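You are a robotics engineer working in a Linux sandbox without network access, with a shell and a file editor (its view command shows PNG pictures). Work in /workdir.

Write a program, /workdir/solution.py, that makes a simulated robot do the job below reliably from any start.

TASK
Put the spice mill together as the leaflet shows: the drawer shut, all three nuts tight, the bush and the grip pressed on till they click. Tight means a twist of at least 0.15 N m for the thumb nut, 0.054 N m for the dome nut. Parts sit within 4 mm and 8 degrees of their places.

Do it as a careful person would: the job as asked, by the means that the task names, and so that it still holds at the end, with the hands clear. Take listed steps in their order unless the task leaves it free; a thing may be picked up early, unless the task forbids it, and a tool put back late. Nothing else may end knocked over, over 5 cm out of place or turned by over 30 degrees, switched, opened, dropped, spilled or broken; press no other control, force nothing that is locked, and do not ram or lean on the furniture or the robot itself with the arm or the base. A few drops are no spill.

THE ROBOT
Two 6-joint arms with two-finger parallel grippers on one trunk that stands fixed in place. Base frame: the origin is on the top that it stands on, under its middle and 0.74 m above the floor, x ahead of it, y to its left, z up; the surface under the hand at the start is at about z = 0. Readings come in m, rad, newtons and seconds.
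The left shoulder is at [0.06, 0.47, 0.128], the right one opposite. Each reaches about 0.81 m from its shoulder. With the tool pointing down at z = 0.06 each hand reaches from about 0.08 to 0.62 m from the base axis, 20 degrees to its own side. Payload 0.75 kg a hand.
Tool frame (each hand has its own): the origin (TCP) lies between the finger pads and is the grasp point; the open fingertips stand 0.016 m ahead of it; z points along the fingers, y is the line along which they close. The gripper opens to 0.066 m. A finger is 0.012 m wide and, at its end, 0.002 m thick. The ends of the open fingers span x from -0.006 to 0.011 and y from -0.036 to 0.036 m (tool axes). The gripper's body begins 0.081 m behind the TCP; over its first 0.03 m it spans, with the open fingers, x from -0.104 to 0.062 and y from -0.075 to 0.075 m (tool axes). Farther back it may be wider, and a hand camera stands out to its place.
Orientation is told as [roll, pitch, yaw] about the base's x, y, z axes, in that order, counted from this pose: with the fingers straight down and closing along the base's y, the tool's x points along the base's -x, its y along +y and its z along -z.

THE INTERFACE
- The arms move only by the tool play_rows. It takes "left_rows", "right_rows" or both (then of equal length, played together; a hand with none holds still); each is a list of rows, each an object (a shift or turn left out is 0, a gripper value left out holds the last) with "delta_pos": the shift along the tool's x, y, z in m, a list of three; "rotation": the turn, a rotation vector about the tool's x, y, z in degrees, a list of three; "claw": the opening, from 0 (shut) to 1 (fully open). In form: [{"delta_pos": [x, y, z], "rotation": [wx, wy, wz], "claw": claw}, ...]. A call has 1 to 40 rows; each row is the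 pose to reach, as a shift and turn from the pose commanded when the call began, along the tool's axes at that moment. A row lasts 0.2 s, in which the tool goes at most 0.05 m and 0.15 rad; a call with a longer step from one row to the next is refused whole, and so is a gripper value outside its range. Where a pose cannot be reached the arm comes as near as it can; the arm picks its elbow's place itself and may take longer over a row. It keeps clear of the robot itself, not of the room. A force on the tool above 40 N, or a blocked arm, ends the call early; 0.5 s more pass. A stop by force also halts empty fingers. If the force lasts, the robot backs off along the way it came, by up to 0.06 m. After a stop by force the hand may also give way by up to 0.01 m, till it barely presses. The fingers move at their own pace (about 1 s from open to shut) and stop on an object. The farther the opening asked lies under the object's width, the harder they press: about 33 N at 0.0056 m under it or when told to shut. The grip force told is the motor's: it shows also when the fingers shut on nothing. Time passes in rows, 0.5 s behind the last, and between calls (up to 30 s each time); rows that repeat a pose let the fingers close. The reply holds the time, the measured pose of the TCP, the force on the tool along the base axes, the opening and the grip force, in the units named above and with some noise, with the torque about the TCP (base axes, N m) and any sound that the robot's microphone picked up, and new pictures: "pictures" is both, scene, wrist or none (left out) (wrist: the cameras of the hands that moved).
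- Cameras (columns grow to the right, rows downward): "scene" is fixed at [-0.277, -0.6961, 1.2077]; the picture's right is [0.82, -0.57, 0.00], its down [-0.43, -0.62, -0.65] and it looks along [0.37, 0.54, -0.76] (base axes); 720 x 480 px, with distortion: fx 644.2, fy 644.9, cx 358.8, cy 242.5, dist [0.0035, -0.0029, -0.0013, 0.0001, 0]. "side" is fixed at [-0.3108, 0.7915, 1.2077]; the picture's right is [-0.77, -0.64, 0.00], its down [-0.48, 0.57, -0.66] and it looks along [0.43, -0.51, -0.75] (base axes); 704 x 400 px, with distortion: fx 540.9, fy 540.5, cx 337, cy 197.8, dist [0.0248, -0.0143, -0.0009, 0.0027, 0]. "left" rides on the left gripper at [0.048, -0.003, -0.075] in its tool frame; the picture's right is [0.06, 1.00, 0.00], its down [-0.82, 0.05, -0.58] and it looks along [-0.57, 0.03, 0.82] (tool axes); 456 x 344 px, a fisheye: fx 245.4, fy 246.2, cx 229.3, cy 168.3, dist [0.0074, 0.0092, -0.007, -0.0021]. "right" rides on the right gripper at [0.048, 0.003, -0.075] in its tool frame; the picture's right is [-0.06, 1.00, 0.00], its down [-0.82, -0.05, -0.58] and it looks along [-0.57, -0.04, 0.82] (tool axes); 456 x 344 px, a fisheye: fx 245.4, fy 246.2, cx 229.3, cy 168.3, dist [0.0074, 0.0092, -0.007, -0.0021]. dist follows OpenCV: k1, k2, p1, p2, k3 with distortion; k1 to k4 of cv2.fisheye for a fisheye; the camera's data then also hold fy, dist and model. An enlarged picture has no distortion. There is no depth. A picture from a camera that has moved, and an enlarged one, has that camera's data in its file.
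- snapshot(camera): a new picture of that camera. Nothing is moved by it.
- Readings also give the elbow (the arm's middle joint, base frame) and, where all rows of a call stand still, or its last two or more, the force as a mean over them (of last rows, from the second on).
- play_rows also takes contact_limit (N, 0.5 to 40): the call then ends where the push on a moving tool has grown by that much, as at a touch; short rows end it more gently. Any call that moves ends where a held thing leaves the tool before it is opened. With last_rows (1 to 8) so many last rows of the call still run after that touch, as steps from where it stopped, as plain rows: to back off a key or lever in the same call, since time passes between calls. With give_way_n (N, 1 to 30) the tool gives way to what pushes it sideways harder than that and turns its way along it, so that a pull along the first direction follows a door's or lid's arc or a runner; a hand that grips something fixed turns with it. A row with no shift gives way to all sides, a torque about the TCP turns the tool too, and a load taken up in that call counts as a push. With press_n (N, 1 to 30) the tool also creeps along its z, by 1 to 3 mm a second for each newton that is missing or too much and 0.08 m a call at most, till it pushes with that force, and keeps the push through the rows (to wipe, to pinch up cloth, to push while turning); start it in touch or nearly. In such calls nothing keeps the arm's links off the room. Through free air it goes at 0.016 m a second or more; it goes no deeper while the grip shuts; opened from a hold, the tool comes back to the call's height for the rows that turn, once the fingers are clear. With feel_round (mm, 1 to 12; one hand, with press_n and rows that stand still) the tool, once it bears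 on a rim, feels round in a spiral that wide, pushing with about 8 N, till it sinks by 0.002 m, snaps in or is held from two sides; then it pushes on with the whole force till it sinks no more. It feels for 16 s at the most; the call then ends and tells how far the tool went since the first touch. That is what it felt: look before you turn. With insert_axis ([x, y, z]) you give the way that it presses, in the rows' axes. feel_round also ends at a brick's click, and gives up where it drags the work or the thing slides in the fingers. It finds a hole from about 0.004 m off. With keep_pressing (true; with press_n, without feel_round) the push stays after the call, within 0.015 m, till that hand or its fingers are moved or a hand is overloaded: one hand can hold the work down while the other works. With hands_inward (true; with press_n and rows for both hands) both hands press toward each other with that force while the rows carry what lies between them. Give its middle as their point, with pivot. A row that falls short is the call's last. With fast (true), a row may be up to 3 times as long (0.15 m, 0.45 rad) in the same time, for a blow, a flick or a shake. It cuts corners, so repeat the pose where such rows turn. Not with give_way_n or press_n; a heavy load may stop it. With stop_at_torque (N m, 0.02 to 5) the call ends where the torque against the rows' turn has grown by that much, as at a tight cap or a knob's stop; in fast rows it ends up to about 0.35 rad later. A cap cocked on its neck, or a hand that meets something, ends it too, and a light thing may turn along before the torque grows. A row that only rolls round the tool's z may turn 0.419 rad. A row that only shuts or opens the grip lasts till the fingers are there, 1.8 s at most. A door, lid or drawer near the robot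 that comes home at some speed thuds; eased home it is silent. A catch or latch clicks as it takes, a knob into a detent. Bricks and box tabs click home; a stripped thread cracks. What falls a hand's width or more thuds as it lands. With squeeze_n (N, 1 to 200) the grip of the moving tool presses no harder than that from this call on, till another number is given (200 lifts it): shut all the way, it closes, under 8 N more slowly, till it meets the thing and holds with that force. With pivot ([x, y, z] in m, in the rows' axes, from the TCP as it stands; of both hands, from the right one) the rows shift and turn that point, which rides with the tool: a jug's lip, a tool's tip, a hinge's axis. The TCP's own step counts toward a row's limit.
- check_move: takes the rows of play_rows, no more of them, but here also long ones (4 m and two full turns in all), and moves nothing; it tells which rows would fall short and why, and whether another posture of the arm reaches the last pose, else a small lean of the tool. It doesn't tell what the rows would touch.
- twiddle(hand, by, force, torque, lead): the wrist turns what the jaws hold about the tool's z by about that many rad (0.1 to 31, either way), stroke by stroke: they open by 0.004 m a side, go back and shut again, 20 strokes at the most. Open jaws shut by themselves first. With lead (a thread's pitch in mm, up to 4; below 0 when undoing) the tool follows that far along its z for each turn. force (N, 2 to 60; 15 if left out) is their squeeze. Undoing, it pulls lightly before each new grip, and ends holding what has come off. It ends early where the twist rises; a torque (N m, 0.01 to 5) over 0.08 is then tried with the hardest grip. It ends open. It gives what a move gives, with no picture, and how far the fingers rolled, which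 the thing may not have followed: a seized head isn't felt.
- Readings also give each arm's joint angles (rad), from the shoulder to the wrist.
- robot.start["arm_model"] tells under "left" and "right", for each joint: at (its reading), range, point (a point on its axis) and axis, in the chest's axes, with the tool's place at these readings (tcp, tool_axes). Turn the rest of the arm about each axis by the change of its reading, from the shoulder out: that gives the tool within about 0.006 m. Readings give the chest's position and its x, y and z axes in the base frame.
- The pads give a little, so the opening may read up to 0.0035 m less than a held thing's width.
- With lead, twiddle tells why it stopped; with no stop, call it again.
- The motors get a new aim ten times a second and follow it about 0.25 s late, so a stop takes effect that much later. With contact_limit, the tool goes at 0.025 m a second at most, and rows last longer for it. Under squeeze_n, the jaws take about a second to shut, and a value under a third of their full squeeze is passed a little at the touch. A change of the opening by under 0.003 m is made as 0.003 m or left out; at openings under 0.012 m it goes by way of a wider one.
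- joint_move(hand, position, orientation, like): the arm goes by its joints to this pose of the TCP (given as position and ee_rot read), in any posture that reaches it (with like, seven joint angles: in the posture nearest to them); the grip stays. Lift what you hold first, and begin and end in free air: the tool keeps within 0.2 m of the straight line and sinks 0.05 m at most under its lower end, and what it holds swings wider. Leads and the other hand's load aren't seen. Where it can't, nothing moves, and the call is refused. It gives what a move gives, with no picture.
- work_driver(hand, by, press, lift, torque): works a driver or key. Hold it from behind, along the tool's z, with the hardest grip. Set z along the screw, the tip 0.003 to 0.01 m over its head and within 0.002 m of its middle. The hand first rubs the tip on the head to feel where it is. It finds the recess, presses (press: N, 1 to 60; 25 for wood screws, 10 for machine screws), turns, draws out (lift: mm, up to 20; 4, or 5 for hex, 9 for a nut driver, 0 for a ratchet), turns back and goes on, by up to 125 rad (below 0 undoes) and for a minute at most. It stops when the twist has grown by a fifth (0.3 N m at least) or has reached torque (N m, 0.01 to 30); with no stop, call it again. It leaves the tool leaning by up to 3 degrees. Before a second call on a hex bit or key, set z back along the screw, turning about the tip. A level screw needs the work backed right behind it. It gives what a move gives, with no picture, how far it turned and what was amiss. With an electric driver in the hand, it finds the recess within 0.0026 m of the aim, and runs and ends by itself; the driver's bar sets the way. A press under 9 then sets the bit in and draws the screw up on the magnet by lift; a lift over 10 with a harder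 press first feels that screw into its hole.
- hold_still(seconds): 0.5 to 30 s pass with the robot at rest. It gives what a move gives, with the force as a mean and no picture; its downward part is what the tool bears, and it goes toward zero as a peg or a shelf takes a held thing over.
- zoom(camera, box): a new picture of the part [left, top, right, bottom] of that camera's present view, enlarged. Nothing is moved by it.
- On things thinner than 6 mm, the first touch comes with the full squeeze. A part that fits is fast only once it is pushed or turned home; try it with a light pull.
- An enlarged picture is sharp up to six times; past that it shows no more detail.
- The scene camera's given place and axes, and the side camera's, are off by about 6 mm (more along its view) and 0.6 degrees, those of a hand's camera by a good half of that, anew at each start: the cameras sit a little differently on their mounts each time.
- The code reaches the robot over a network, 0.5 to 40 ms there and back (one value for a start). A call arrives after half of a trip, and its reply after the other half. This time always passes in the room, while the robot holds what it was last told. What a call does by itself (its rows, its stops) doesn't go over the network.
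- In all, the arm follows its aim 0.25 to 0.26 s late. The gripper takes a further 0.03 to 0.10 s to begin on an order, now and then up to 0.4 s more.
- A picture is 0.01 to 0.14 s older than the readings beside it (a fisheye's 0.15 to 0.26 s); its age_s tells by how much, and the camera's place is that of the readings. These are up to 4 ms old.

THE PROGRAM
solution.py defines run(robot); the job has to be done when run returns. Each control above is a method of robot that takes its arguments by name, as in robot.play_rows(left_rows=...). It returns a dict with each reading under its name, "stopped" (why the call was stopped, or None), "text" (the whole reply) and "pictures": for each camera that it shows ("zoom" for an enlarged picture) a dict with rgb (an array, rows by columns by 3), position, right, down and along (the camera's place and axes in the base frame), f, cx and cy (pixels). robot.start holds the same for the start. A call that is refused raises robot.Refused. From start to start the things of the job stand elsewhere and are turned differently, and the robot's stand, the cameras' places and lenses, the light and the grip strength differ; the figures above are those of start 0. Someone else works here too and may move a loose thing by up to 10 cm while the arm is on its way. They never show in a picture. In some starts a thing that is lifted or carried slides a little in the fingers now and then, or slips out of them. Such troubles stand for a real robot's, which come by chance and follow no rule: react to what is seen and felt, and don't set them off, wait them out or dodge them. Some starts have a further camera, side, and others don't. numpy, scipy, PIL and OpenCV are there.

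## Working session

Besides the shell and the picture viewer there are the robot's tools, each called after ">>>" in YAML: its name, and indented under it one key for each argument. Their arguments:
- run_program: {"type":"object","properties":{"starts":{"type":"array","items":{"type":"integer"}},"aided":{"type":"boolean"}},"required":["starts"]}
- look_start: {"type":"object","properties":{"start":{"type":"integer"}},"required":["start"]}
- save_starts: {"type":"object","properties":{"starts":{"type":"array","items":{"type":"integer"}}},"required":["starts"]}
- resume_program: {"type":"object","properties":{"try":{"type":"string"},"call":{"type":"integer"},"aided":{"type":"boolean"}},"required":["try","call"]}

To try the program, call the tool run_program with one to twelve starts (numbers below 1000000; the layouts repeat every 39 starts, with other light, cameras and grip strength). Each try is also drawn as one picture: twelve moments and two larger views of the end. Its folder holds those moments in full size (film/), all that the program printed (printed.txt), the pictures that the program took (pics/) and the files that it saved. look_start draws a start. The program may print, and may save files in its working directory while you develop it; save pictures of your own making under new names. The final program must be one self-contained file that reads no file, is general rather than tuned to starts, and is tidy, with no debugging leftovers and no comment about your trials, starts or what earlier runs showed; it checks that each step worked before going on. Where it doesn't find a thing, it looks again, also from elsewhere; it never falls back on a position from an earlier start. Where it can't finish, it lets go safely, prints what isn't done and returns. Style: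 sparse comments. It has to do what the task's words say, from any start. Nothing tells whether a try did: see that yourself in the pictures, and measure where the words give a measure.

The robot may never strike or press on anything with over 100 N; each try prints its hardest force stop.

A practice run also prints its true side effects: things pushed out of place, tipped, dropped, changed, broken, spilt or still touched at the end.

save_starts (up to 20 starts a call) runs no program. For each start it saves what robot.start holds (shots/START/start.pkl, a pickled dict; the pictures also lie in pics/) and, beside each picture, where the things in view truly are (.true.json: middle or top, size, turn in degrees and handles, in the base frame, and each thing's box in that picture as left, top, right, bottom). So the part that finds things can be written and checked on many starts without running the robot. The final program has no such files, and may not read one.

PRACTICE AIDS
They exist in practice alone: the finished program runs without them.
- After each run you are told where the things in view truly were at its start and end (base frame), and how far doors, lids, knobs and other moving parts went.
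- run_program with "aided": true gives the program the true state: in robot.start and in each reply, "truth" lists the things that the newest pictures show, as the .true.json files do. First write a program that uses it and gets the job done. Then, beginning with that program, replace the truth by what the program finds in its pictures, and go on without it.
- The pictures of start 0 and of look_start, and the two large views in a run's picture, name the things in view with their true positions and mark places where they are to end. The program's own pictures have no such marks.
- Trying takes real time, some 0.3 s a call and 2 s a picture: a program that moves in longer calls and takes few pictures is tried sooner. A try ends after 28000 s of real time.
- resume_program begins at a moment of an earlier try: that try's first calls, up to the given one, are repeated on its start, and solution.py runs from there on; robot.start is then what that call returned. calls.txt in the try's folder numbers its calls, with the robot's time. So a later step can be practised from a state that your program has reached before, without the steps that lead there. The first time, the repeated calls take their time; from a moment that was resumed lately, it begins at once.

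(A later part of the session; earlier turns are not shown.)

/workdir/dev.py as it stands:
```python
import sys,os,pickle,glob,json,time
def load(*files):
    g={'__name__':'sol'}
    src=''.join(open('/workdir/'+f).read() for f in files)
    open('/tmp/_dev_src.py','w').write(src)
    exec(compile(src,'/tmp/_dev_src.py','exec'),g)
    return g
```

```bash
cd /workdir && cat src/arm.py
```

```text
# ---------------------------------------------------------------- arms

SHOULDER = {'left': np.array([0.06, 0.47, 0.128]), 'right': np.array([0.06, -0.47, 0.128])}
SIGN = {'left': -1, 'right': 1}
UPPER, FORE, WRIST, BEND = math.hypot(0.06, 0.3), 0.3, 0.1997, math.atan2(0.06, 0.3)
LOW = np.array([-2.9, -1.6, BEND + 0.1, -2.0, 0.15, -2.9])
HIGH = np.array([2.9, 1.15, 3.0, 2.0, 2.14, 2.9])
MOUNT = {'left': pose(rot(np.radians([-28.09, -26.46, 83.63])), [0.0479, -0.00295, -0.07475]),
         'right': pose(rot(np.radians([-26.87, -28.54, 90.21])), [0.0479, 0.0028, -0.0757])}
OPEN = 0.066
PAD = np.array([0.0023, 0.0, 0.016])


def links(side, q):
    """The tool's pose, the elbow, the wrist and the joints' axes."""
    s = SIGN[side]
    A = rz(s * q[0])
    elbow = SHOULDER[side] + A @ ry(q[1]) @ [0.06, 0, 0.3]
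    B = A @ ry(q[1] + q[2])
    wrist = elbow + B[:, 2] * FORE
    C = B @ rz(s * q[3])
    R = C @ ry(q[4]) @ rz(s * q[5])
    axes = np.array([s * EZ, A[:, 1], A[:, 1], s * B[:, 2], C[:, 1], s * R[:, 2]])
    return pose(R, wrist + R[:, 2] * WRIST), elbow, wrist, axes


def fk(side, q):
    return links(side, q)[0]


def jacobian(side, q, point):
    _, elbow, wrist, axes = links(side, q)
    on = np.array([SHOULDER[side], SHOULDER[side], elbow, wrist, wrist, wrist])
    return np.vstack([np.cross(axes, point - on).T, axes.T])


def ik(side, T):
    s = SIGN[side]
    w = T[:3, 3] - T[:3, 2] * WRIST - SHOULDER[side]
    h, r, d = bearing(w), math.hypot(w[0], w[1]), norm(w)
    if d > UPPER + FORE - 1e-4 or r < 0.06:
        return None
    q1 = math.atan2(r, w[2]) - math.acos((UPPER**2 + d * d - FORE**2) / (2 * UPPER * d)) - BEND
    q2 = math.pi - math.acos((UPPER**2 + FORE**2 - d * d) / (2 * UPPER * FORE)) + BEND
    M = (rz(h) @ ry(q1 + q2)).T @ T[:3, :3]
    q = np.array([s * h, q1, q2, s * bearing(M[:, 2]), math.acos(np.clip(M[2, 2], -1, 1)), s * math.atan2(M[2, 1], -M[2, 0])])
    return q if np.all(q >= LOW) and np.all(q <= HIGH) else None


def weight(side, q):
    """The torque of the arm's own weight on each joint."""
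    T, elbow, wrist, axes = links(side, q)
    lumps = [(0.3 * SHOULDER[side] + 0.7 * elbow, 0.79), (0.4 * elbow + 0.6 * wrist, 0.73), (apply(T, [-0.008, 0, -0.1]), 0.72)]
    on = [SHOULDER[side], SHOULDER[side], elbow, wrist, wrist, wrist]
    first = [0, 0, 1, 2, 2, 2]
    return np.array([9.81 * sum(m * ((p - o)[0] * a[1] - (p - o)[1] * a[0]) for p, m in lumps[k:]) for o, a, k in zip(on, axes, first)])


SAG = np.array([0, 2.8, 2.1, 0, 6.6, 0]) * 0.001
DRAG = np.array([2.2, 5.8, 8, 3, 2.7, 4]) * 0.001
DRAG_BY_LOAD = np.array([0, 1.0, 0, 0, 0, 0]) * 0.001
STIFFNESS = np.array([70, 320, 280, 75, 130, 10])
HOP = np.array([0, 0, 0.012])
CARRIER = (27.8, -52), (26.4, -47.5), (22.7, -44.5), (-26.7, -52), (-21.7, -40), (16.3, -40), (-21.7, -85), (24.3, -85)


def fingers(opening):
    """The two blades and their two carriers, as the camera sees them."""
    y = opening * 500 + 0.6
    blades = [Hull([(x, s * (y + t), 16) for x in (-2.9, 7.5) for t in (0, 1)]
                   + [(x, s * (y + t), -40) for x in (-20.2, 20.3) for t in (4.45, 21)]) for s in (1, -1)]
    return blades + [Hull([(x, s * (y + t), z) for x, z in CARRIER for t in (5.5, 22)]) for s in (1, -1)]


def root(H, mm, deg):
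    return np.linalg.cholesky(np.linalg.inv(np.linalg.inv(H) + np.linalg.inv(info(mm, deg)))).T


class Arm:
    """Joint vectors are true angles, the readings plus self.zero; poses are in the room's frame."""

    def __init__(self, robot, side):
        self.robot, self.side = robot, side
        self.base, self.zero, self.mount = np.eye(4), np.zeros(6), MOUNT[side]
        self.sent = self.wide = self.held = self.grasp = self.planned = self.carrying = None
        self.mounts, self.sights, self.sounds = [], [], collections.Counter()
        self.take(robot.start)

    @property
    def q(self):
        return self.read + self.zero

    @property
    def aim(self):
        return self.sent + self.zero

    @property
    def T(self):
        return self.at(self.q)

    @property
    def camera(self):
        return self.T @ self.mount

    @property
    def wound(self):
        return SIGN[self.side] * self.q[5]

    def at(self, q):
        return self.base @ fk(self.side, q)

    def solve(self, T):
        return ik(self.side, inv(self.base) @ T)

    def heading(self, p):
        return bearing(np.asarray(p)[:2] - apply(self.base, SHOULDER[self.side])[:2])

    def take(self, reply):
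        s = self.side
        q = np.delete(np.array(reply[s + '_joint angles'], float), 2)
        R = Rotation.from_euler('xyz', reply[s + '_ee_rot']).as_matrix() @ DOWN
        T = fk(s, q)
        w = np.array([1e4] * 3 + [1e3] * 3)
        e = np.r_[reply[s + '_position'] - T[:3, 3], rotvec(R @ T[:3, :3].T)] * w
        J = jacobian(s, q, T[:3, 3]) * w[:, None]
        self.read = q + np.linalg.solve(J.T @ J + np.eye(6) / 0.0015**2, J.T @ e)
        self.opening = reply[s + '_opening']
        self.force, self.torque = np.array(reply[s + '_contact_force']), np.array(reply[s + '_torque'])
        self.stopped = reply['stopped'] or ('out of reach' if 'out of reach' in reply['text'] else None)
        heard = ' '.join(line for line in reply['text'].splitlines() if line.startswith('heard'))
        self.sounds.update(snap=heard.count('snap'), pop=heard.count('pop'))

    def lead(self, q, way):
        """How far the aim has to lie from q for joints that arrive there moving this way."""
        load = weight(self.side, q)
        return -SAG * load + way * (DRAG + DRAG_BY_LOAD * np.abs(load))

    def hold(self):
        """Aims at the present posture, so that the aim is known again."""
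        self.sent = self.read + self.lead(self.q, 0)
        T = fk(self.side, self.sent)
        angles = Rotation.from_matrix(T[:3, :3] @ DOWN.T).as_euler('xyz')
        try:
            self.take(self.robot.joint_move(hand=self.side, position=T[:3, 3].tolist(), orientation=angles.tolist(),
                                            like=np.insert(self.sent, 2, 0).tolist()))
        except self.robot.Refused:
            self.sent = self.read

    def send(self, aims, speed=1.0, claw=None, rest=0, **options):
        """Plays the way through these joint aims; tells whether it got to the end."""
        path, last = [], self.sent
        for aim in aims:
            aim = aim - self.zero
            probes = [fk(self.side, last + (aim - last) * t) for t in np.linspace(0, 1, 7)]
            steps = [offset(a, b) for a, b in zip(probes, probes[1:])]
            n = max(1, math.ceil(6 * max(max(norm(d[:3]) / 0.046, norm(d[3:]) / 0.14) for d in steps) / speed))
            path += [last + (aim - last) * (i + 1) / n for i in range(n)]
            last = aim
        path += [last] * rest
        while path:
            back = inv(fk(self.side, self.sent))
            rows = [back @ fk(self.side, q) for q in path[:40]]
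            rows = [{'delta_pos': D[:3, 3].tolist(), 'rotation': np.degrees(rotvec(D[:3, :3])).tolist()} for D in rows]
            if claw is not None:
                self.carrying = None
                rows[0]['claw'] = float(np.clip(claw / OPEN, 0, 1))
            self.take(self.robot.play_rows(**{self.side + '_rows': rows}, **options))
            why, self.sent, path = self.stopped, path[:40][-1], path[40:]
            if why:
                self.hold()
            if self.carrying and ('left the tool' in (why or '') or self.opening < 0.3 * self.carrying):
                self.carrying = None
                raise Trouble('the %s slipped out of the fingers' % self.held.kind.name)
            if why:
                self.stopped = why
                return False
        return True

    def go(self, path, **options):
        """Moves through these postures, allowing for sag and friction."""
        last, aims = self.q, [self.aim]
        for q in path:
            way = np.sign(q - last) * (np.abs(q - last) > 1e-4)
            aims.append(np.where(way == 0, aims[-1], q + self.lead(q, way)))
            last = q
        return self.send(aims[1:], **options)

    def relax(self):
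        """Takes back the push on whatever the tool touches."""
        q = self.q
        self.send([np.clip(self.aim, q + self.lead(q, -0.7), q + self.lead(q, 0.7))], speed=0.3)

    def error(self, T, point):
        """What a point of the tool lacks in place and attitude, along the room's axes."""
        now = self.T
        return apply(T, point) - apply(now, point), rotvec(T[:3, :3] @ now[:3, :3].T)

    def sway(self, moves, point, **options):
        """Takes the aim through these shifts and turns about a point of the tool, each counted from where it is now."""
        C = self.base @ fk(self.side, self.sent)
        pivot = apply(C, point)
        aims = [self.solve(shift(*pivot + step) @ pose(rot(turn)) @ shift(*-pivot) @ C) for step, turn in moves]
        return aims[-1] is not None and self.send([q + self.zero for q in aims if q is not None], **options)

    def nudge(self, step, turn=(0, 0, 0), point=PAD, via=(), **options):
        return self.sway([(step + d, turn) for d in (*via, 0)], point, **options)

    def push(self, force, point=PAD):
        """Bears with this force on what a point of the tool touches."""
        q = self.q
        torque = jacobian(self.side, q, apply(fk(self.side, q), point))[:3].T @ (force @ self.base[:3, :3])
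        return self.send([q + self.lead(q, 0) + torque / STIFFNESS], speed=0.25, rest=1)

    def settle(self, T, point=PAD, mm=0.5, deg=1.0, hop=HOP):
        """Closes in on T. Each correction comes with a hop, so that the joints' friction always acts the same way."""
        for k in range(16):
            step, turn = self.error(T, point)
            slack = 1 + 0.1 * k
            square = norm(turn / deg) < slack * DEG
            if square and norm(step / mm) < slack * MM:
                return True
            if norm(self.force) > 17 or not self.nudge(step * [0.7, 0.7, 0.6], turn * (0 if square else 0.7), point, [hop]):
                self.relax()
                break
        return norm(self.error(T, point)[0]) < 0.003

    def line(self, T, start=None):
        """The postures along a straight way to T."""
        start = self.T if start is None else start
        d = offset(start, T)
        n = max(1, math.ceil(max(norm(d[:3]) / 0.02, norm(d[3:]) / 0.14)))
        path = [self.solve(moved(start, d * (i + 1) / n)) for i in range(n)]
        if any(q is None for q in path):
            raise Trouble('a pose is out of reach')
        return path

    def claw(self, opening, **options):
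        self.send([self.aim], claw=opening, **options)

    def roll(self, angle, speed=2.8, **options):
        """Turns the wrist clockwise, after the fingers have done what the options ask."""
        return self.send([self.aim, self.aim + np.eye(6)[5] * SIGN[self.side] * angle], speed, **options)

    def wait(self, seconds=0.5):
        self.take(self.robot.hold_still(seconds=seconds))

    def hand(self):
        return fingers(self.opening), inv(self.mount)

    def snapshot(self):
        self.wait()
        self.wide = View(self.robot.snapshot(camera=self.side)['pictures'][self.side])
        return self.wide

    def zoom(self, points, margin=0.0):
        """An enlarged picture that holds these points of the room."""
        self.wait()
        P = apply(inv(self.camera), points)
        px = self.wide.pixels(P)
        lo, hi = px.min(0), px.max(0)
        size = np.array([self.wide.w, self.wide.h]) - 1
        scale = self.wide.f[0] / norm(P.mean(0))
        half = np.clip((hi - lo) / 2 + margin * scale, max(0.045 * scale, 28), None)
        half = np.minimum(np.maximum(half, 0.7 * half.max()), size / 2)
        mid = np.clip((lo + hi) / 2, half, size - half)
        box = np.r_[mid - half, mid + half].round().astype(int).tolist()
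        return View(self.robot.zoom(camera=self.side, box=box)['pictures']['zoom'])

    def gaze(self, target, azimuth, slant, distance, roll=0.0):
        """The tool pose whose camera sees the target in the upper half of its picture."""
        R = attitude(azimuth, slant - 22 * DEG, roll)
        eye = np.asarray(target) - distance * R @ ry(-22 * DEG) @ EZ
        return pose(R, eye - R @ self.mount[:3, 3])

    def see_fingers(self, view):
        """Measures how the camera sits on the hand from the outline of the open fingers."""
        shape, nominal = fingers(self.opening), inv(MOUNT[self.side])
        blades, carriers, fits = shape[:2], shape[2:], []
        for dz in np.arange(-12, 13, 4) * MM:
            T0 = shift(z=-dz) @ nominal
            T = pose(T0[:3, :3], coarse(view, blades, T0, [(carriers, T0)], 35, 2)[0][:3, 3])
            fits.append(refine(view, blades, T, (nominal, info(6, 0.4)), [(carriers, T)], (6, 3, 2), only=True))
        self.mounts.append(max(fits, key=lambda fit: fit[2]))
        best = sorted(self.mounts, key=lambda fit: -fit[2])[:3]
        self.mount = moved(MOUNT[self.side], np.median([offset(MOUNT[self.side], inv(T)) for T, _, _ in best], 0))
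        self.finger_fit = inv(self.mount), root(best[0][1], 0.3, 0.2)

    def calibrate(self, nominal):
        """Fits base, joint zeros and camera mount to the sights of the mill; returns the sights' misfits."""
        S = shift(*SHOULDER[self.side])
        spread = np.r_[np.array([20, 20, 3]) * MM, np.array([0.3, 0.3, 3, 0.2, 0.2, 3, 2, 5]) * DEG, [5 * MM] * 3, [0.4 * DEG] * 3]

        def misfit(x):
            self.base, self.zero = nominal @ moved(S, x[:6]) @ inv(S), np.r_[0, x[6:11]]
            self.mount = moved(MOUNT[self.side], x[11:])
            rows = [A @ offset(T, inv(self.at(read + self.zero) @ self.mount)) for read, T, A in self.sights]
            return np.concatenate([*rows, self.finger_fit[1] @ offset(self.finger_fit[0], inv(self.mount)), x / spread])

        x = np.zeros(17)
        for k in range(7):
            r = misfit(x)
            J = np.stack([misfit(x + 1e-6 * e) - r for e in np.eye(17)], 1) / 1e-6
            w = np.r_[1 / np.sqrt(1 + r[:-17]**2 / (4 if k > 1 else 1e4)), np.ones(17)]
            x = x - np.linalg.solve((J.T * w) @ J, J.T @ (w * r))
        return np.linalg.norm(misfit(x)[:6 * len(self.sights)].reshape(-1, 6), axis=1)
```

```bash
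cd /workdir; cat exp/dev.py
```

```text
@hook(Finder, 'identify')
def _(old, self, arm, P, least):
    p = old(self, arm, P, least)
    say('  blob', P.mean(0)[:2] * 1000, *([p.kind.name, p.middle * 1000] if p else []))
    return p
@hook(Finder, 'look')
def _(old, self, arm, least):
    old(self, arm, least); say('  look', arm.side, [k.name[:3] for k in self.missing()])
@hook(Hands, 'check_hold')
def _(old, self, arm, *a, **k):
    G0 = arm.grasp
    s = old(self, arm, *a, **k)
    say('  hold', s, 'open', arm.opening * 1000, six(offset(inv(G0), inv(arm.grasp))))
    return s
@hook(Hands, 'plan')
def _(old, self, part, *a, **k):
    t = time.process_time(); p = old(self, part, *a, **k)
    w = p[1]; say('  plan', p[0].kind.name, '%.1fs' % (time.process_time() - t), w.arm.side, 'final' if p[2] else 'relay', w.cost, w.start[:2, 3] * 1000, w.goal[:2, 3] * 1000, 'lean', [round(math.degrees(math.acos(min(1, -(T @ w.grasp.T)[2, 2])))) for T in (w.start, w.goal)])
    return p
@hook(Hands, 'feed')
def _(old, self, arm, goal, *a, **k):
    n = ROBOT[0].n; d = old(self, arm, goal, *a, **k)
    say('  feed', ROBOT[0].n - n, 'left', d * 1000, six(offset(goal, self.place(arm.held))), 'F', arm.force)
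    return d
@hook(Hands, 'enter')
def _(old, self, arm, mouth, *a, **k):
    say('  enter', mouth[:3, 3] * 1000)
    return old(self, arm, mouth, *a, **k)
@hook(Scene, 'sight_frame')
def _(old, self, arm, p):
    T = old(self, arm, p); say('  frame', list(FITS.values())[-1][4], (apply(T, p) - p) * 1000, six(offset(np.eye(4), T))[3:]); return T
@hook(Scene, 'sight_spindle')
def _(old, self, arm, *a):
    s = old(self, arm, *a); say('  tip', list(FITS.values())[-1][4], self.tip * 1000, self.square.argmax(), [t['yaw'] % 90 for t in ROBOT[0].truth if t['name'] == 'grinding spindle']); return s
@hook(Hands, 'release')
def _(old, self, arm, *a, **k):
    part = arm.held; old(self, arm, *a, **k)
    v = arm.zoom([part.middle], 0.07)
    FITS[(v.pic['n'], 0)] = (v.pic, part.kind.shape, inv(arm.camera) @ part.T, self.bodies(arm, part.middle, part), 0, None, None)
    true_of(self, v.pic, part.kind, part.middle); say('       mine', part.middle * 1000)
@hook(Arm, 'roll')
def _(old, self, *a, **k):
    ok = old(self, *a, **k)
    if 'squeeze_n' in k: say('  roll', ok, self.wound, 'M', self.torque[2], 'F', self.force, 'tip', apply(self.T, PAD * [0, 0, 1]) * 1000, self.opening * 1000)
    return ok
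@hook(Job, 'let_go')
def _(old, self):
    arm, nut = self.nut; old(self); peek(self, arm, nut.T, nut.kind)
@hook(Hands, 'press')
def _(old, self, part, *a):
    ok = old(self, part, *a); peek(self, min(self.arms, key=lambda a: norm(a.T[:2, 3])), part.T, part.kind); return ok
@hook(Arm, 'take')
def _(old, self, reply):
    old(self, reply)
    if getattr(self, 'carrying', None) and reply[self.side + '_gripper_force'] < 8: say('  SLACK', reply[self.side + '_gripper_force'], self.opening * 1000, self.T[:3, 3] * 1000)
def true_of(self, pic, kind, near):
    for t in pic['truth'] or []:
        if TRUE_NAMES.get(t['name'], [0])[0] is kind and norm(apply(inv(self.W), t['centre']) - near) < 0.08:
            say('  TRUE', t['name'], apply(inv(self.W), t['centre']) * 1000, t['yaw'], t['tilt'], t['foot_top_z'], {k: v for k, v in t.items() if k not in ('name', 'centre', 'yaw', 'tilt', 'foot_top_z', 'size', 'box')} or '')
def peek(self, arm, goal, kind):
    v = arm.zoom([goal[:3, 3]])
    FITS[(v.pic['n'], 0)] = (v.pic, kind.shape, inv(arm.camera) @ goal, [arm.hand()], 0, None, None)
    true_of(self, v.pic, kind, goal[:3, 3])
@hook(Scene, 'settle_in')
def _(old, job):
    old(job)
    m = inv(job.origin)[:3, 3]; job.W = shift(round((m[0] - 0.035) / 0.05) * 0.05 + 0.035, round(m[1] / 0.05) * 0.05)
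    say('mill', job.W[:2, 3], six(offset(job.W, inv(job.origin))), [max(a.misfits) for a in job.arms])
@hook(Finder, 'survey')
def _(old, job):
    old(job)
    for p in true_parts(ROBOT[0].start.get('truth') or [], job.W):
        d = min([norm(p.middle - q.middle) for q in job.parts if q.kind is p.kind] or [1])
        if d > 0.006: say('MISPLACED', p.kind.name, d)
def run(robot):
    ROBOT[0] = robot = Proxy(robot)
    try:
        job, begin = (restore(RESUME[0]), int(RESUME[1])) if RESUME else (Job(robot), 0)
        for i, name in list(enumerate(Job.STEPS))[begin:]:
            if i: checkpoint(job, '%d' % i, name)
            job.attempt(getattr(job, name))
            if name == LAST: break
        checkpoint(job, 'end', 'DONE')
    except Exception:
        say('FAILED', traceback.format_exc()[-700:])
    dump()
```

```bash
cd /workdir && sed -n 280,292p runs/037_start78/trace.txt | cut -c1-160; echo; grep -n -A60 "== 15" runs/037_start94/trace.txt | grep -E "roll|STOP|tight|caught|TROUBLE|press|heard" | cut -c1-150; grep -n -A60 "== 17" runs/037_start94/trace.txt | cut -c1-170
```

```text
767   hold? 0.22 0.25 [ 0.45  0.05 -1.23 -0.04 -0.67  0.01]
767   hold 0.22 open 20.00 [-0.4   0.05 -0.04 -0.07  1.   -0.  ]
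769   tip 0.09 [  0.   0. 193.] 60 [60.0]
776   settle True 5 [ 0.7  -1.63  1.96] -> [-0.91 -0.5  -2.71  0.71 -0.1  -0.2 ]
785   settle True 6 [-0.34  0.06  1.95] -> [ 0.41  0.17 -0.5  -0.06  0.1  -0.01]
787   feed 2 left 9.88 [ 0.28  0.73  9.88 -0.51 -0.4  -0.02] F [4.9 8.2 4.9]
793   feed 5 left 6.43 [ 1.49  0.57  6.43 -1.44 -1.09 -0.08] F [ 2.8  4.5 10.4]
794   roll True 2.48 M 0.04 F [3.  5.4 4.4] tip [ -0.62   1.43 186.87] 20.50
794   caught 2.26
795   SLACK 7.60 20.50 [  0.16  -1.45 202.61]
801   settle True 5 [ 0.46 -0.05  7.29] -> [-0.15 -0.5   2.32  0.5  -0.84  0.1 ]
802   roll True 2.50 M 0.03 F [ 1.4  3.2 -2. ] tip [ -0.28   0.29 188.61] 20.50
804   roll True 2.48 M 0.01 F [ 1.2  0.7 -0.2] tip [ -0.29  -0.27 191.66] 20.80

304-832   roll True 2.49 M 0.05 F [-0.6 -3.3  0.7] tip [  0.28  -0.94 190.46] 20.80
305-832   caught 5.47
307-838   roll True 2.49 M 0.01 F [-0.4 -1.7  0.3] tip [  0.78  -0.88 192.88] 20.60
309-843   roll True 2.49 M 0.01 F [-3.1 -5.7 -6.7] tip [ -0.3   -1.37 192.15] 20.60
310-845   roll True 2.48 M 0.08 F [-2.5 -5.  -5.2] tip [  0.31  -0.88 192.73] 20.60
311-847   roll True 2.48 M -0.01 F [2.  2.3 9.1] tip [  0.43  -1.1  200.51] 16.60
313-851   roll True 2.49 M 0.01 F [ 1.   1.1 -0.6] tip [ -0.33  -0.4  189.25] 20.60
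315-854 STOP play_rows stopped in row 4 (right hand): the torque grew by the amount asked; the commanded pose is now the measured one
316-855   roll False -2.30 M 0.01 F [2.  3.2 1.8] tip [  4.84  -1.15 185.51] 20.60
318-860 STOP play_rows stopped in row 10 (right hand): the torque grew by the amount asked; the commanded pose is now the measured one
319-861   roll False 0.36 M 0.02 F [2.6 6.6 3.1] tip [  0.8   -1.37 184.87] 20.60
320-861   tight after 3.26 stopped in row 10 (right hand): the torque grew by the amount asked; the commanded pose is now the measured one
322-866   roll True 2.50 M 0.01 F [2.9 4.5 1.4] tip [  0.06  -0.79 190.91] 21.40
324-872   roll True 2.49 M 0.02 F [ 1.  -0.2 -2.7] tip [ -0.35  -1.04 187.24] 21.00
326-875 STOP play_rows stopped in row 12 (right hand): the torque grew by the amount asked; the commanded pose is now the measured one
327-876   roll False -0.51 M 0.01 F [2.5 5.1 2.3] tip [ -0.22  -2.81 186.33] 21.10
329-881 STOP play_rows stopped in row 16 (right hand): the torque grew by the amount asked; the commanded pose is now the measured one
330-882   roll False 0.63 M 0.01 F [2.9 5.5 2.1] tip [ -0.71  -2.13 187.75] 20.50
331-882   tight after 5.26 stopped in row 16 (right hand): the torque grew by the amount asked; the commanded pose is now the measured one
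332-886   roll True 2.49 M 0.02 F [2.  2.9 1.9] tip [  0.21  -2.21 187.38] 20.60
333-888   roll True -2.33 M 0.07 F [3.5 5.8 8.5] tip [  0.08  -1.76 193.67] 20.60
358:954 == 17 press_grip t 1323.10
359-957   top 0.19 [1.23 0.17 1.4 ]
360-963   settle True 4 [0.6  0.62 0.91] -> [-0.48  0.2   1.76 -0.24  0.2   0.13]
361-965   press 10 [-0.8 -3.4  3.9] [ 2.03 -0.99 -1.56]
362-966   press 15 [0.7 1.6 9.8] [ 2.3  -1.62 -2.55]
363-967     heard: pop
364-967   press 20 [ 0.1 -1.4 13.9] [ 2.81 -2.82 -4.12]
365-968     heard: snap
366-968   press 25 [ 0.6  0.3 17.5] [ 3.2  -3.44 -5.46]
367-968   press 30 [ 0.6  0.3 17.5] [ 3.2  -3.44 -5.46]
368-972   TRUE crank grip [ -3. -83. 193.] -16.00 4 [0.175, 0.211] 
369-975   top 0.37 [-0.22 -1.12  0.77]
370-983   settle True 6 [-0.74  1.21  0.43] -> [ 0.13  0.02  1.07 -0.11  0.37 -0.06]
371-985   press 10 [ 0.9  1.5 10.6] [-0.18  0.45  1.4 ]
372-986   press 15 [ 1.   4.4 13.6] [-0.28  0.46  1.31]
373-987   press 20 [ 0.7  2.3 14.9] [-0.89  0.34  1.5 ]
374-988   press 25 [ 1.5  2.6 21.6] [-1.23  0.33  1.35]
375-989   press 30 [ 2.1  3.9 26.8] [-1.33  0.32  1.25]
376-990   press 35 [ 1.8  2.5 29.1] [-1.05  0.3   1.16]
377-991   press 40 [ 3.5  5.4 34.9] [-1.05  0.3   1.07]
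378-992 STOP play_rows stopped in row 2 (right hand): the force on the tool passed its limit at 41 N (the readings are from after the stop); the commanded pose is now the
379-993   press 45 [-0.3  0.   0.7] [-0.7   0.18  1.97]
380-997   TRUE notched collar [ -0.  -2. 167.] -53.00 3 [0.161, 0.173] 
381-997 TROUBLE the grip does not click
382-1006   top 0.24 [-0.43 -2.52  0.37]
383-1009   settle True 1 [-1.28  1.38 -0.05] -> [ 0.7   0.24 -0.45  0.24 -0.04 -0.27]
384-1011   press 10 [-0.7 -1.4  3.5] [-1.47 -1.28 -1.36]
385-1012   press 15 [ 1.3  1.  10. ] [-1.19 -1.84 -2.65]
386-1013   press 20 [ 0.6 -0.2 14.8] [-1.19 -2.55 -4.19]
387-1014   press 25 [ 0.5  2.3 17.1] [-0.89 -2.46 -4.99]
388-1015     heard: pop, snap
389-1015   press 30 [ 1.4  2.2 26. ] [-1.1  -3.13 -7.23]
390-1015   press 35 [ 1.4  2.2 26. ] [-1.1  -3.13 -7.23]
391-1016     heard: snap
392-1019   TRUE crank grip [ -5. -82. 192.] -18.00 4 [0.174, 0.21] 
393-1019 == 18 aim_crank t 1384.20
394-1022   top 0.28 [0.28 1.49 0.54]
395-1022   aim -94.06
396-1026   settle True 3 [-1.33 -0.61 -0.1 ] -> [ 0.53  1.06 -0.12  0.19 -0.02 -0.21]
397-1032   top 0.23 [-1.3   0.97  0.11]
398-1032   aim -90.90
399-1032 == 19 withdraw t 1398.60
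400-1033 == end DONE t 1402.00
```

```bash
cd /workdir && for d in runs/037_start* runs/036_start*; do echo -n "$d: "; grep -E "roll|tight after" $d/trace.txt | grep -B2 "tight after" | awk '/roll/{gsub(/[\[\]]/," "); a=b; b=sprintf("%s@%s", $4, $(NF-1))} /tight/{printf "(%s %s T%s) ", a, b, $4}'; echo; done
```

```text
runs/037_start102: (0.16@142.66 0.18@143.16 T5.20) (0.85@145.17 0.36@145.71 T5.34) (-1.49@187.01 0.41@186.51 T5.77) 
runs/037_start103: (0.17@144.39 0.32@144.39 T5.22) (0.20@144.61 0.23@144.6 T5.21) (-0.22@187.81 0.37@187.53 T5.97) 
runs/037_start115: (0.29@145.1 0.26@145.08 T5.23) (0.35@143.26 0.24@143.36 T5.24) (-0.63@187.65 0.09@187.93 T5.86) 
runs/037_start78: (0.03@144.67 0.06@144.77 T5.16) (1.40@143.22 0.28@143.81 T5.41) (-0.24@192.72 0.43@189.12 T5.19) 
runs/037_start79: (0.02@145.79 0.07@145.9 T5.16) (0.46@143.7 0.07@143.7 T5.23) (-0.58@189.3 0.14@188.58 T5.88) 
runs/037_start82: (0.80@143.28 0.22@143.76 T5.31) (0.12@143.3 0.17@143.14 T5.19) (-0.07@189.43 0.11@191.93 T5.95) 
runs/037_start85: (0.62@144.23 0.09@143.11 T5.25) (0.16@145.04 0.22@145.15 T5.20) (-1.36@186.8 0.58@185.56 T5.82) 
runs/037_start87: (0.29@143.7 0.28@143.78 T5.23) (0.48@143.03 0.06@143.13 T5.23) (2.43@187.57 0.76@188.54 T5.66) 
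runs/037_start88: (0.05@144.03 0.10@144.04 T5.96) (0.13@143.22 0.15@144.58 T5.20) (2.08@187.87 0.16@187.89 T5.50) 
runs/037_start94: (0.66@144.75 0.09@144.94 T5.26) (0.26@143.96 0.28@144.22 T5.23) (-2.30@185.51 0.36@184.87 T3.26) (-0.51@186.33 0.63@187.75 T5.26) 
runs/037_start96: (0.25@143.49 0.24@143.6 T5.22) (0.24@145. 0.24@145.9 T5.22) (-0.91@186.63 0.37@187.31 T5.85) 
runs/037_start99: (0.17@145.35 0.10@145.37 T5.19) (0.47@143.27 0.54@143.41 T5.31) (0.42@185.61 0.54@187.23 T6.09) 
runs/036_start0: grep: runs/036_start0/trace.txt: No such file or directory
```

```bash
cd /workdir; grep -n -E "THUMB_NUT|DOME_NUT|CRANK =" -A2 src/parts.py | cut -c1-220 | head -30
```

```text
118:THUMB_NUT = turned('thumb nut', [(3.4, 0), (7, 0), (7, 4.8), (13.4, 4.8), (13.4, 14), (3.4, 14)], 26.5, coaxial(9.5, 4.5),
119-                   falls=[90, 180], also={26.5: astride((0, 0, 9.5), 4, 15, leans=(15, 25, 40)) + tipping(14, 9.5)})
120-BUSH = turned('bush', [(5.3, 0), (7.5, 0), (7.5, 7.7), (12.55, 7.7), (12.55, 16.6), (5.3, 16.6)], 24.5, astride((0, 0, 13), 8.5, 10),
--
126:CRANK = Kind(
127-    'crank',
128-    [Lathe([(0, 0), (11.95, 0), (11.95, 11.3), (0, 11.3)]), box((-3.8, 3.8), (-3.8, 3.8), (11.2, 11.32)), box((10, 73), (-5.6, 5.6), (0, 7.95)),
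--
132:DOME_NUT = turned('dome nut', [(0, 0), (10.8, 0), (10.8, 12), (9, 12), (9, 14.2), (6.6, 17.5), (0, 19)], 21.5, coaxial(7.5, 2),
133-                  soft=(4, 5), falls=[90], also={21.5: astride((0, 0, 7.5), 2, 15, leans=(15, 25, 40)) + tipping(14, 6)})
134-GRIP = turned('grip', [(2.8, 0), (11, 0), (12.3, 13.3), (14.2, 26.2), (11.3, 33.4), (0, 33.4), (0, 15), (2.8, 15)], 27.6,
--
138:KINDS = [DRAWER, SPINDLE, RING, HOPPER, BRIDGE, THUMB_NUT, BUSH, SPACER, COLLAR, CRANK, DOME_NUT, GRIP, WOOD]
139-
140-
```

```bash
cd /workdir && cat > t72.py <<'EOF'
import re,glob,math,sys
for d in sorted(glob.glob('runs/%s_start*'%sys.argv[1])):
    L=open(d+'/trace.txt').read().splitlines()
    try:
        i=[k for k,l in enumerate(L) if '== 15' in l][0]; j=[k for k,l in enumerate(L) if '== 16' in l][0]
    except IndexError: continue
    cr=[l for l in L[:i] if 'TRUE crank ' in l][-1]
    yaw=float(cr.split(']')[1].split()[0])
    seg=L[i:j]; t=[k for k,l in enumerate(seg) if 'tight after' in l][-1]
    T=float(seg[t].split()[3])
    wind=sum(float(l.split()[3])+2.49 for l in seg[t:] if ' roll ' in l)
    rest=-90+math.degrees(wind)
    off=[l.split()[-1] for l in seg[:t] if ' roll ' in l and not 18<float(l.split()[-1])<21.7]
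    print(d, 'crank',yaw,'rest %.0f'%rest,'travel %.2f'%(((yaw-rest)%360)/360),'T',T,'net %.2f'%(T-((yaw-rest)%360)/360),off, [l.split()[2] for l in seg if 'caught' in l])
EOF
python3 t72.py 037; python3 t72.py 035
```

```text
Traceback (most recent call last):
  File "/workdir/t72.py", line 7, in <module>
    cr=[l for l in L[:i] if 'TRUE crank ' in l][-1]
       ~~~~~~~~~~~~~~~~~~~~~~~~~~~~~~~~~~~~~~~~^^^^
IndexError: list index out of range
Traceback (most recent call last):
  File "/workdir/t72.py", line 7, in <module>
    cr=[l for l in L[:i] if 'TRUE crank ' in l][-1]
       ~~~~~~~~~~~~~~~~~~~~~~~~~~~~~~~~~~~~~~~~^^^^
IndexError: list index out of range
```

```bash
cd /workdir && grep -E "TRUE.*crank" runs/037_start78/trace.txt | cut -c1-120; sed -i "s/if 'TRUE crank ' in l/if re.search(r'TRUE (hand )?crank( handle| arm)? \\\\[',l)/" t72.py; grep -n "TRUE" t72.py
```

```text
753   TRUE mill crank [ 20.  35. 180.] 60.00 8 [0.16, 0.199] 
898   TRUE crank grip [ 30. -76. 195.] -48.00 3 [0.177, 0.212] 
913   TRUE crank grip [ 27. -75. 194.] -49.00 2 [0.176, 0.212] 
7:    cr=[l for l in L[:i] if re.search(r'TRUE (hand )?crank( handle| arm)? \[',l)][-1]
```

```bash
cd /workdir && sed -i "7s/.*/    cr=[l for l in L[:i] if 'TRUE mill crank' in l][-1]/" t72.py && python3 t72.py 037; python3 t72.py 035
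```

```text
runs/037_start102 crank 27.0 rest 184 travel 0.56 T 5.77 net 5.21 [] ['6.31']
runs/037_start103 crank 56.0 rest 164 travel 0.70 T 5.97 net 5.27 [] ['7.98']
runs/037_start115 crank 60.0 rest 168 travel 0.70 T 5.86 net 5.16 [] ['7.17']
runs/037_start78 crank 60.0 rest 205 travel 0.60 T 5.19 net 4.59 ['14.80', '0.00'] ['2.26']
runs/037_start79 crank 28.0 rest 204 travel 0.51 T 5.88 net 5.37 [] ['5.87']
runs/037_start82 crank 30.0 rest 205 travel 0.51 T 5.95 net 5.44 [] ['5.42']
runs/037_start85 crank 15.0 rest 186 travel 0.53 T 5.82 net 5.29 [] ['5.84']
runs/037_start87 crank 90.0 rest 55 travel 0.10 T 5.66 net 5.56 [] ['7.43']
runs/037_start88 crank -60.0 rest 193 travel 0.30 T 5.5 net 5.20 [] ['4.68']
runs/037_start94 crank 69.0 rest 205 travel 0.62 T 5.26 net 4.64 ['16.60'] ['5.47']
runs/037_start96 crank 44.0 rest 185 travel 0.61 T 5.85 net 5.24 [] ['5.98']
runs/037_start99 crank -91.0 rest -47 travel 0.88 T 6.09 net 5.21 [] ['5.29']
runs/035_start42 crank -31.0 rest 55 travel 0.76 T 6.57 net 5.81 ['23.00', '22.10', '21.80'] ['8.73', '9.51', '6.74']
runs/035_start45 crank 21.0 rest 204 travel 0.49 T 6.05 net 5.56 ['22.00', '0.00'] ['6.63']
runs/035_start49 crank -75.0 rest 193 travel 0.26 T 5.51 net 5.25 [] ['5.96']
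runs/035_start51 crank 60.0 rest 167 travel 0.70 T 5.97 net 5.27 [] ['0.18']
runs/035_start53 crank 27.0 rest -44 travel 0.20 T 5.38 net 5.18 [] ['6.08']
runs/035_start64 crank 60.0 rest 164 travel 0.71 T 6.03 net 5.32 ['22.00'] ['6.57']
runs/035_start66 crank 149.0 rest 76 travel 0.20 T 5.5 net 5.30 [] ['5.59']
runs/035_start72 crank -32.0 rest 194 travel 0.37 T 5.65 net 5.28 [] ['6.06']
runs/035_start77 crank -31.0 rest 193 travel 0.38 T 5.58 net 5.20 [] ['6.84']
```

```bash
cd /workdir && grep -B9 -A10 "caught -10" runs/037_start88/trace.txt | cut -c1-150; echo; grep -B14 -A3 "TROUBLE the spindle does not" runs/037_start87/trace.txt | cut -c1-150; echo;  grep -B32 -A1 "TROUBLE the bush does not" runs/037_start99/trace.txt | grep -v settle| cut -c1-150
```

```text
519   hold? 0.53 0.53 [-0.05  0.01  0.07  0.   -0.12 -0.  ]
519   hold 0.53 open 25.80 [ 0.48  0.28  0.08 -0.19 -0.1   0.  ]
521   frame 0.48 [-0.01 -0.04  0.01] [-0.    0.01 -0.  ]
525   settle True 1 [ 0.44 -0.51  0.3 ] -> [ 0.02 -0.12 -0.11  0.04 -0.16  0.12]
527   feed 2 left 9.78 [-0.71 -0.41  9.78 -0.04  0.24 -0.16] F [ 0.3 -0.3 12.9]
529   feed 1 left 9.78 [-0.95 -0.63  9.78 -0.42  0.43  0.01] F [-1.1  0.  14.6]
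534   feed 4 left 4.52 [-2.73  0.75  4.52 -1.02  1.64 -0.63] F [ 0.4 -2.7 20.8]
535 STOP play_rows stopped in row 5 (left hand): the torque grew by the amount asked; the commanded pose is now the measured one
536   roll False -1.80 M 0.02 F [-1.5  0.6  0.6] tip [  4.87  72.68 134.59] 22.00
536   caught -10.42
537   SLACK 7.90 22.00 [  5.09  70.94 150.5 ]
542   settle True 4 [ -4.22 -11.36  14.01] -> [-0.2  -0.88  1.16 -0.59 -0.08 -0.35]
543   roll True 2.48 M 0.05 F [ 3.9 -4.4  0.3] tip [  0.04  62.37 147.26] 25.30
546   settle True 2 [1.88 0.55 0.42] -> [-0.36  0.55 -1.37 -0.23  0.15  0.38]
547   roll True 2.49 M 0.05 F [ 2.7 -4.3 -0.3] tip [  0.39  62.34 148.04] 25.30
549   roll True 2.49 M 0.05 F [ 0.3 -0.9  0.1] tip [ -0.85  62.55 147.86] 25.30
554   settle True 4 [-1.1  -0.44 -1.85] -> [ 0.05 -0.05  1.34 -0.17  0.1  -0.35]
555   roll True 2.48 M 0.07 F [ 2.9 -3.  -1.8] tip [ -0.41  62.46 142.79] 25.30
558   settle True 2 [2.25 0.09 2.06] -> [ 0.09 -0.15 -0.93 -0.1   0.17  0.14]
559   roll True 2.49 M 0.03 F [-1.  -0.2  1.5] tip [ -0.91  62.64 145.24] 25.60

305 == 4 spindle t 359.60
305   plan spindle 6.6s left final 2.73 [-113.04  448.4 ] [0. 0.] lean [46, 50]
308   sight spindle 0.31 0.31 [ 0.42 -0.13 -0.  ] 96.00
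313   settle True 3 [ 2.13 -0.94  1.13] -> [ 0.06 -0.01  0.51  0.19 -0.73  0.35]
316   settle True 2 [-2.76 -1.25 -4.65] -> [-0.61  0.18 -0.24 -0.1  -0.34  0.31]
321   hold? 0.29 0.28 [-0.37 -0.24  2.87 -0.14 -5.14 -0.19]
321   hold 0.29 open 9.00 [-0.16 -0.12  0.3  -0.15  0.17 -0.  ]
323   frame 0.44 [ 0.45  0.57 -0.08] [-0.01  0.01  0.08]
324   enter [ 0.45  0.57 72.92]
332   settle True 6 [ 0.07 -2.04  1.5 ] -> [ 0.1   0.05  0.14 -0.42  0.15 -0.  ]
334   feed 2 left -1.08 [-0.24 -0.38 -9.08  0.15 -0.48  0.07] F [1.  0.8 1. ]
335   feed 1 left 11.48 [-0.23 -0.5   6.48  0.19  0.22  0.45] F [1.6 2.1 8. ]
337   feed 1 left 11.22 [-2.34 -1.45  6.22  0.11  0.95  0.93] F [ 0.6  4.2 14.7]
339   feed 1 left 11.20 [-3.48 -1.88  6.2  -0.63  1.46  1.  ] F [ 1.1  2.6 20.4]
340 TROUBLE the spindle does not go home
345   settle True 0 [ 1.09 -1.51  0.28] -> [ 1.09 -1.51  0.28 -0.03 -0.19  0.04]
347   feed 2 left 0.90 [-0.03 -0.94  0.67 -0.03 -0.13  0.15] F [-5.5  0.6  7.4]
352   TRUE grinding spindle [ 46. 450.  10.] 137.00 96 [-0.015, 0.035] 

585   enter [  0.27   0.52 192.99]
598   feed 5 left -0.58 [ -1.24   0.36 -26.58   0.31  -0.65  -0.24] F [1.8 4.1 1.4]
598   enter [ -0.4   -0.23 142.13]
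604   feed 1 left 3.73 [ 0.16  0.04 -0.27  0.05 -0.46  0.22] F [-2.9 -6.3 10.9]
607   feed 2 left 2.24 [ 0.71 -0.1  -1.76 -0.12 -0.57 -0.  ] F [-3.8 -7.9 12.4]
610   hold? 0.37 0.38 [ 0.04  0.03 -0.08 -0.03  0.12  0.03]
610   hold 0.37 open 22.80 [-0.    0.09 -0.01 -0.03  0.47  0.  ]
619   feed 1 left 5.06 [ 0.75  0.48  1.06  0.1  -0.18 -0.12] F [-3.7 -6.1  9. ]
621   feed 1 left 4.98 [ 0.95  0.33  0.98  0.12 -0.84 -0.1 ] F [-2.2 -7.3 11.4]
624   hold? 0.35 0.36 [ 0.17 -0.05 -0.31 -0.12  0.19  0.1 ]
624   hold 0.35 open 22.80 [ 0.04 -0.01  0.09  0.16 -0.77 -0.  ]
630   feed 1 left 2.39 [ 0.94  0.43 -1.61  0.23 -0.61 -0.24] F [0.7 0.1 6.2]
633   feed 2 left 2.17 [ 1.33  0.37 -1.83  0.07 -1.19 -0.1 ] F [-1.9 -2.2 11.7]
636   hold? 0.32 0.35 [ 0.07 -0.01 -0.17 -0.09 -0.24  0.06]
636   hold 0.32 open 22.80 [ 0.11 -0.01  0.2   0.21 -3.23 -0.  ]
644   feed 1 left 5.43 [-0.09 -0.25  1.43  0.27 -0.96 -0.08] F [-2.8 -5.2 10.3]
646   feed 1 left 5.48 [ 0.18 -0.25  1.48  0.26 -1.73  0.22] F [-3.6 -7.7 12.7]
649   hold? 0.31 0.32 [ 0.04  0.   -0.07 -0.06  0.12  0.05]
649   hold 0.31 open 22.80 [0.   0.06 0.   0.07 0.31 0.  ]
658   feed 2 left 2.29 [ 1.28 -1.45 -1.71  0.   -0.45 -0.23] F [-1.5 -4.3 10.2]
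661   feed 2 left 2.28 [ 1.24 -1.42 -1.72 -0.01 -1.19 -0.23] F [-2.1 -5.9 13.2]
664   hold? 0.33 0.33 [ 0.04  0.01 -0.09  0.07 -0.01 -0.05]
664   hold 0.33 open 22.80 [ 0.02  0.04  0.03 -0.16 -0.42  0.  ]
672   feed 1 left 4.88 [ 0.72  0.84  0.88  0.17 -0.51  0.04] F [-2.5 -2.4 10. ]
674   feed 1 left 4.76 [ 0.69  0.95  0.76  0.18 -0.94  0.03] F [-4.  -6.7 12.5]
674 TROUBLE the bush does not go in
```

```bash
cd /workdir && for d in runs/037_start* runs/035_start*; do echo -n "$d: "; awk '/== 10 /{f=1} /== 11 /{f=0} f&&/enter/{n=($0~/14[0-9]\./)} f&&n&&/feed/{gsub(/[\[\]]/," "); printf "%s(F%s) ", $8, $NF} f&&/TRUE/{gsub(/[\[\]]/," "); printf "z=%s ", $(NF-5)} f&&/TROUBLE/{printf "TR "}' $d/trace.txt; echo; done
```

```text
runs/037_start102: -5.66(F1.6) 0.75(F8.1) z=-1. 
runs/037_start103: 0.52(F6.5) -4.35(F1.9) 1.04(F7.8) z=1. 
runs/037_start115: -4.47(F1.9) 0.92(F6.9) z=-1. 
runs/037_start78: -1.76(F12.7) -6.37(F6.8) 0.82(F10.8) z=0. 
runs/037_start79: -4.72(F1.2) 0.35(F11.2) z=0. 
runs/037_start82: -4.33(F2.5) 0.3(F10.3) z=0. 
runs/037_start85: -5.41(F1.3) 0.69(F11.7) z=0. 
runs/037_start87: -4.37(F1.4) 1.13(F5.7) z=0. 
runs/037_start88: -4.91(F2.6) 1.17(F8.7) z=0. 
runs/037_start94: -4.18(F2.1) 0.63(F10.5) z=-1. 
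runs/037_start96: -6.05(F2.) -0.17(F9.5) z=-1. 
runs/037_start99: -0.27(F10.9) -1.76(F12.4) 1.06(F9.) 0.98(F11.4) -1.61(F6.2) -1.83(F11.7) 1.43(F10.3) 1.48(F12.7) -1.71(F10.2) -1.72(F13.2) 0.88(F10.) 0.76(F12.5) TR 1.67(F11.5) z=-277. -0.02(F6.1) -5.64(F2.4) 1.44(F8.7) z=-1. 
runs/035_start39: -5.38(F1.2) 0.65(F6.4) z=0. 
runs/035_start42: -6.58(F3.3) 0.4(F10.) z=0. 
runs/035_start44: 
runs/035_start45: -4.02(F2.) 1.5(F10.8) z=0. 
runs/035_start49: -4.18(F2.7) 0.92(F9.3) z=0. 
runs/035_start51: -5.34(F3.2) 0.24(F11.8) z=1. 
runs/035_start53: -4.57(F3.2) 0.53(F10.3) z=-1. 
runs/035_start59: 
runs/035_start64: -5.28(F2.9) 0.52(F7.7) z=-1. 
runs/035_start66: -1.39(F7.9) -6.41(F1.4) 0.31(F9.6) z=0. 
runs/035_start72: -3.66(F2.3) 0.92(F9.2) z=0. 
runs/035_start77: -4.61(F3.) 0.39(F9.) z=-1. 
```

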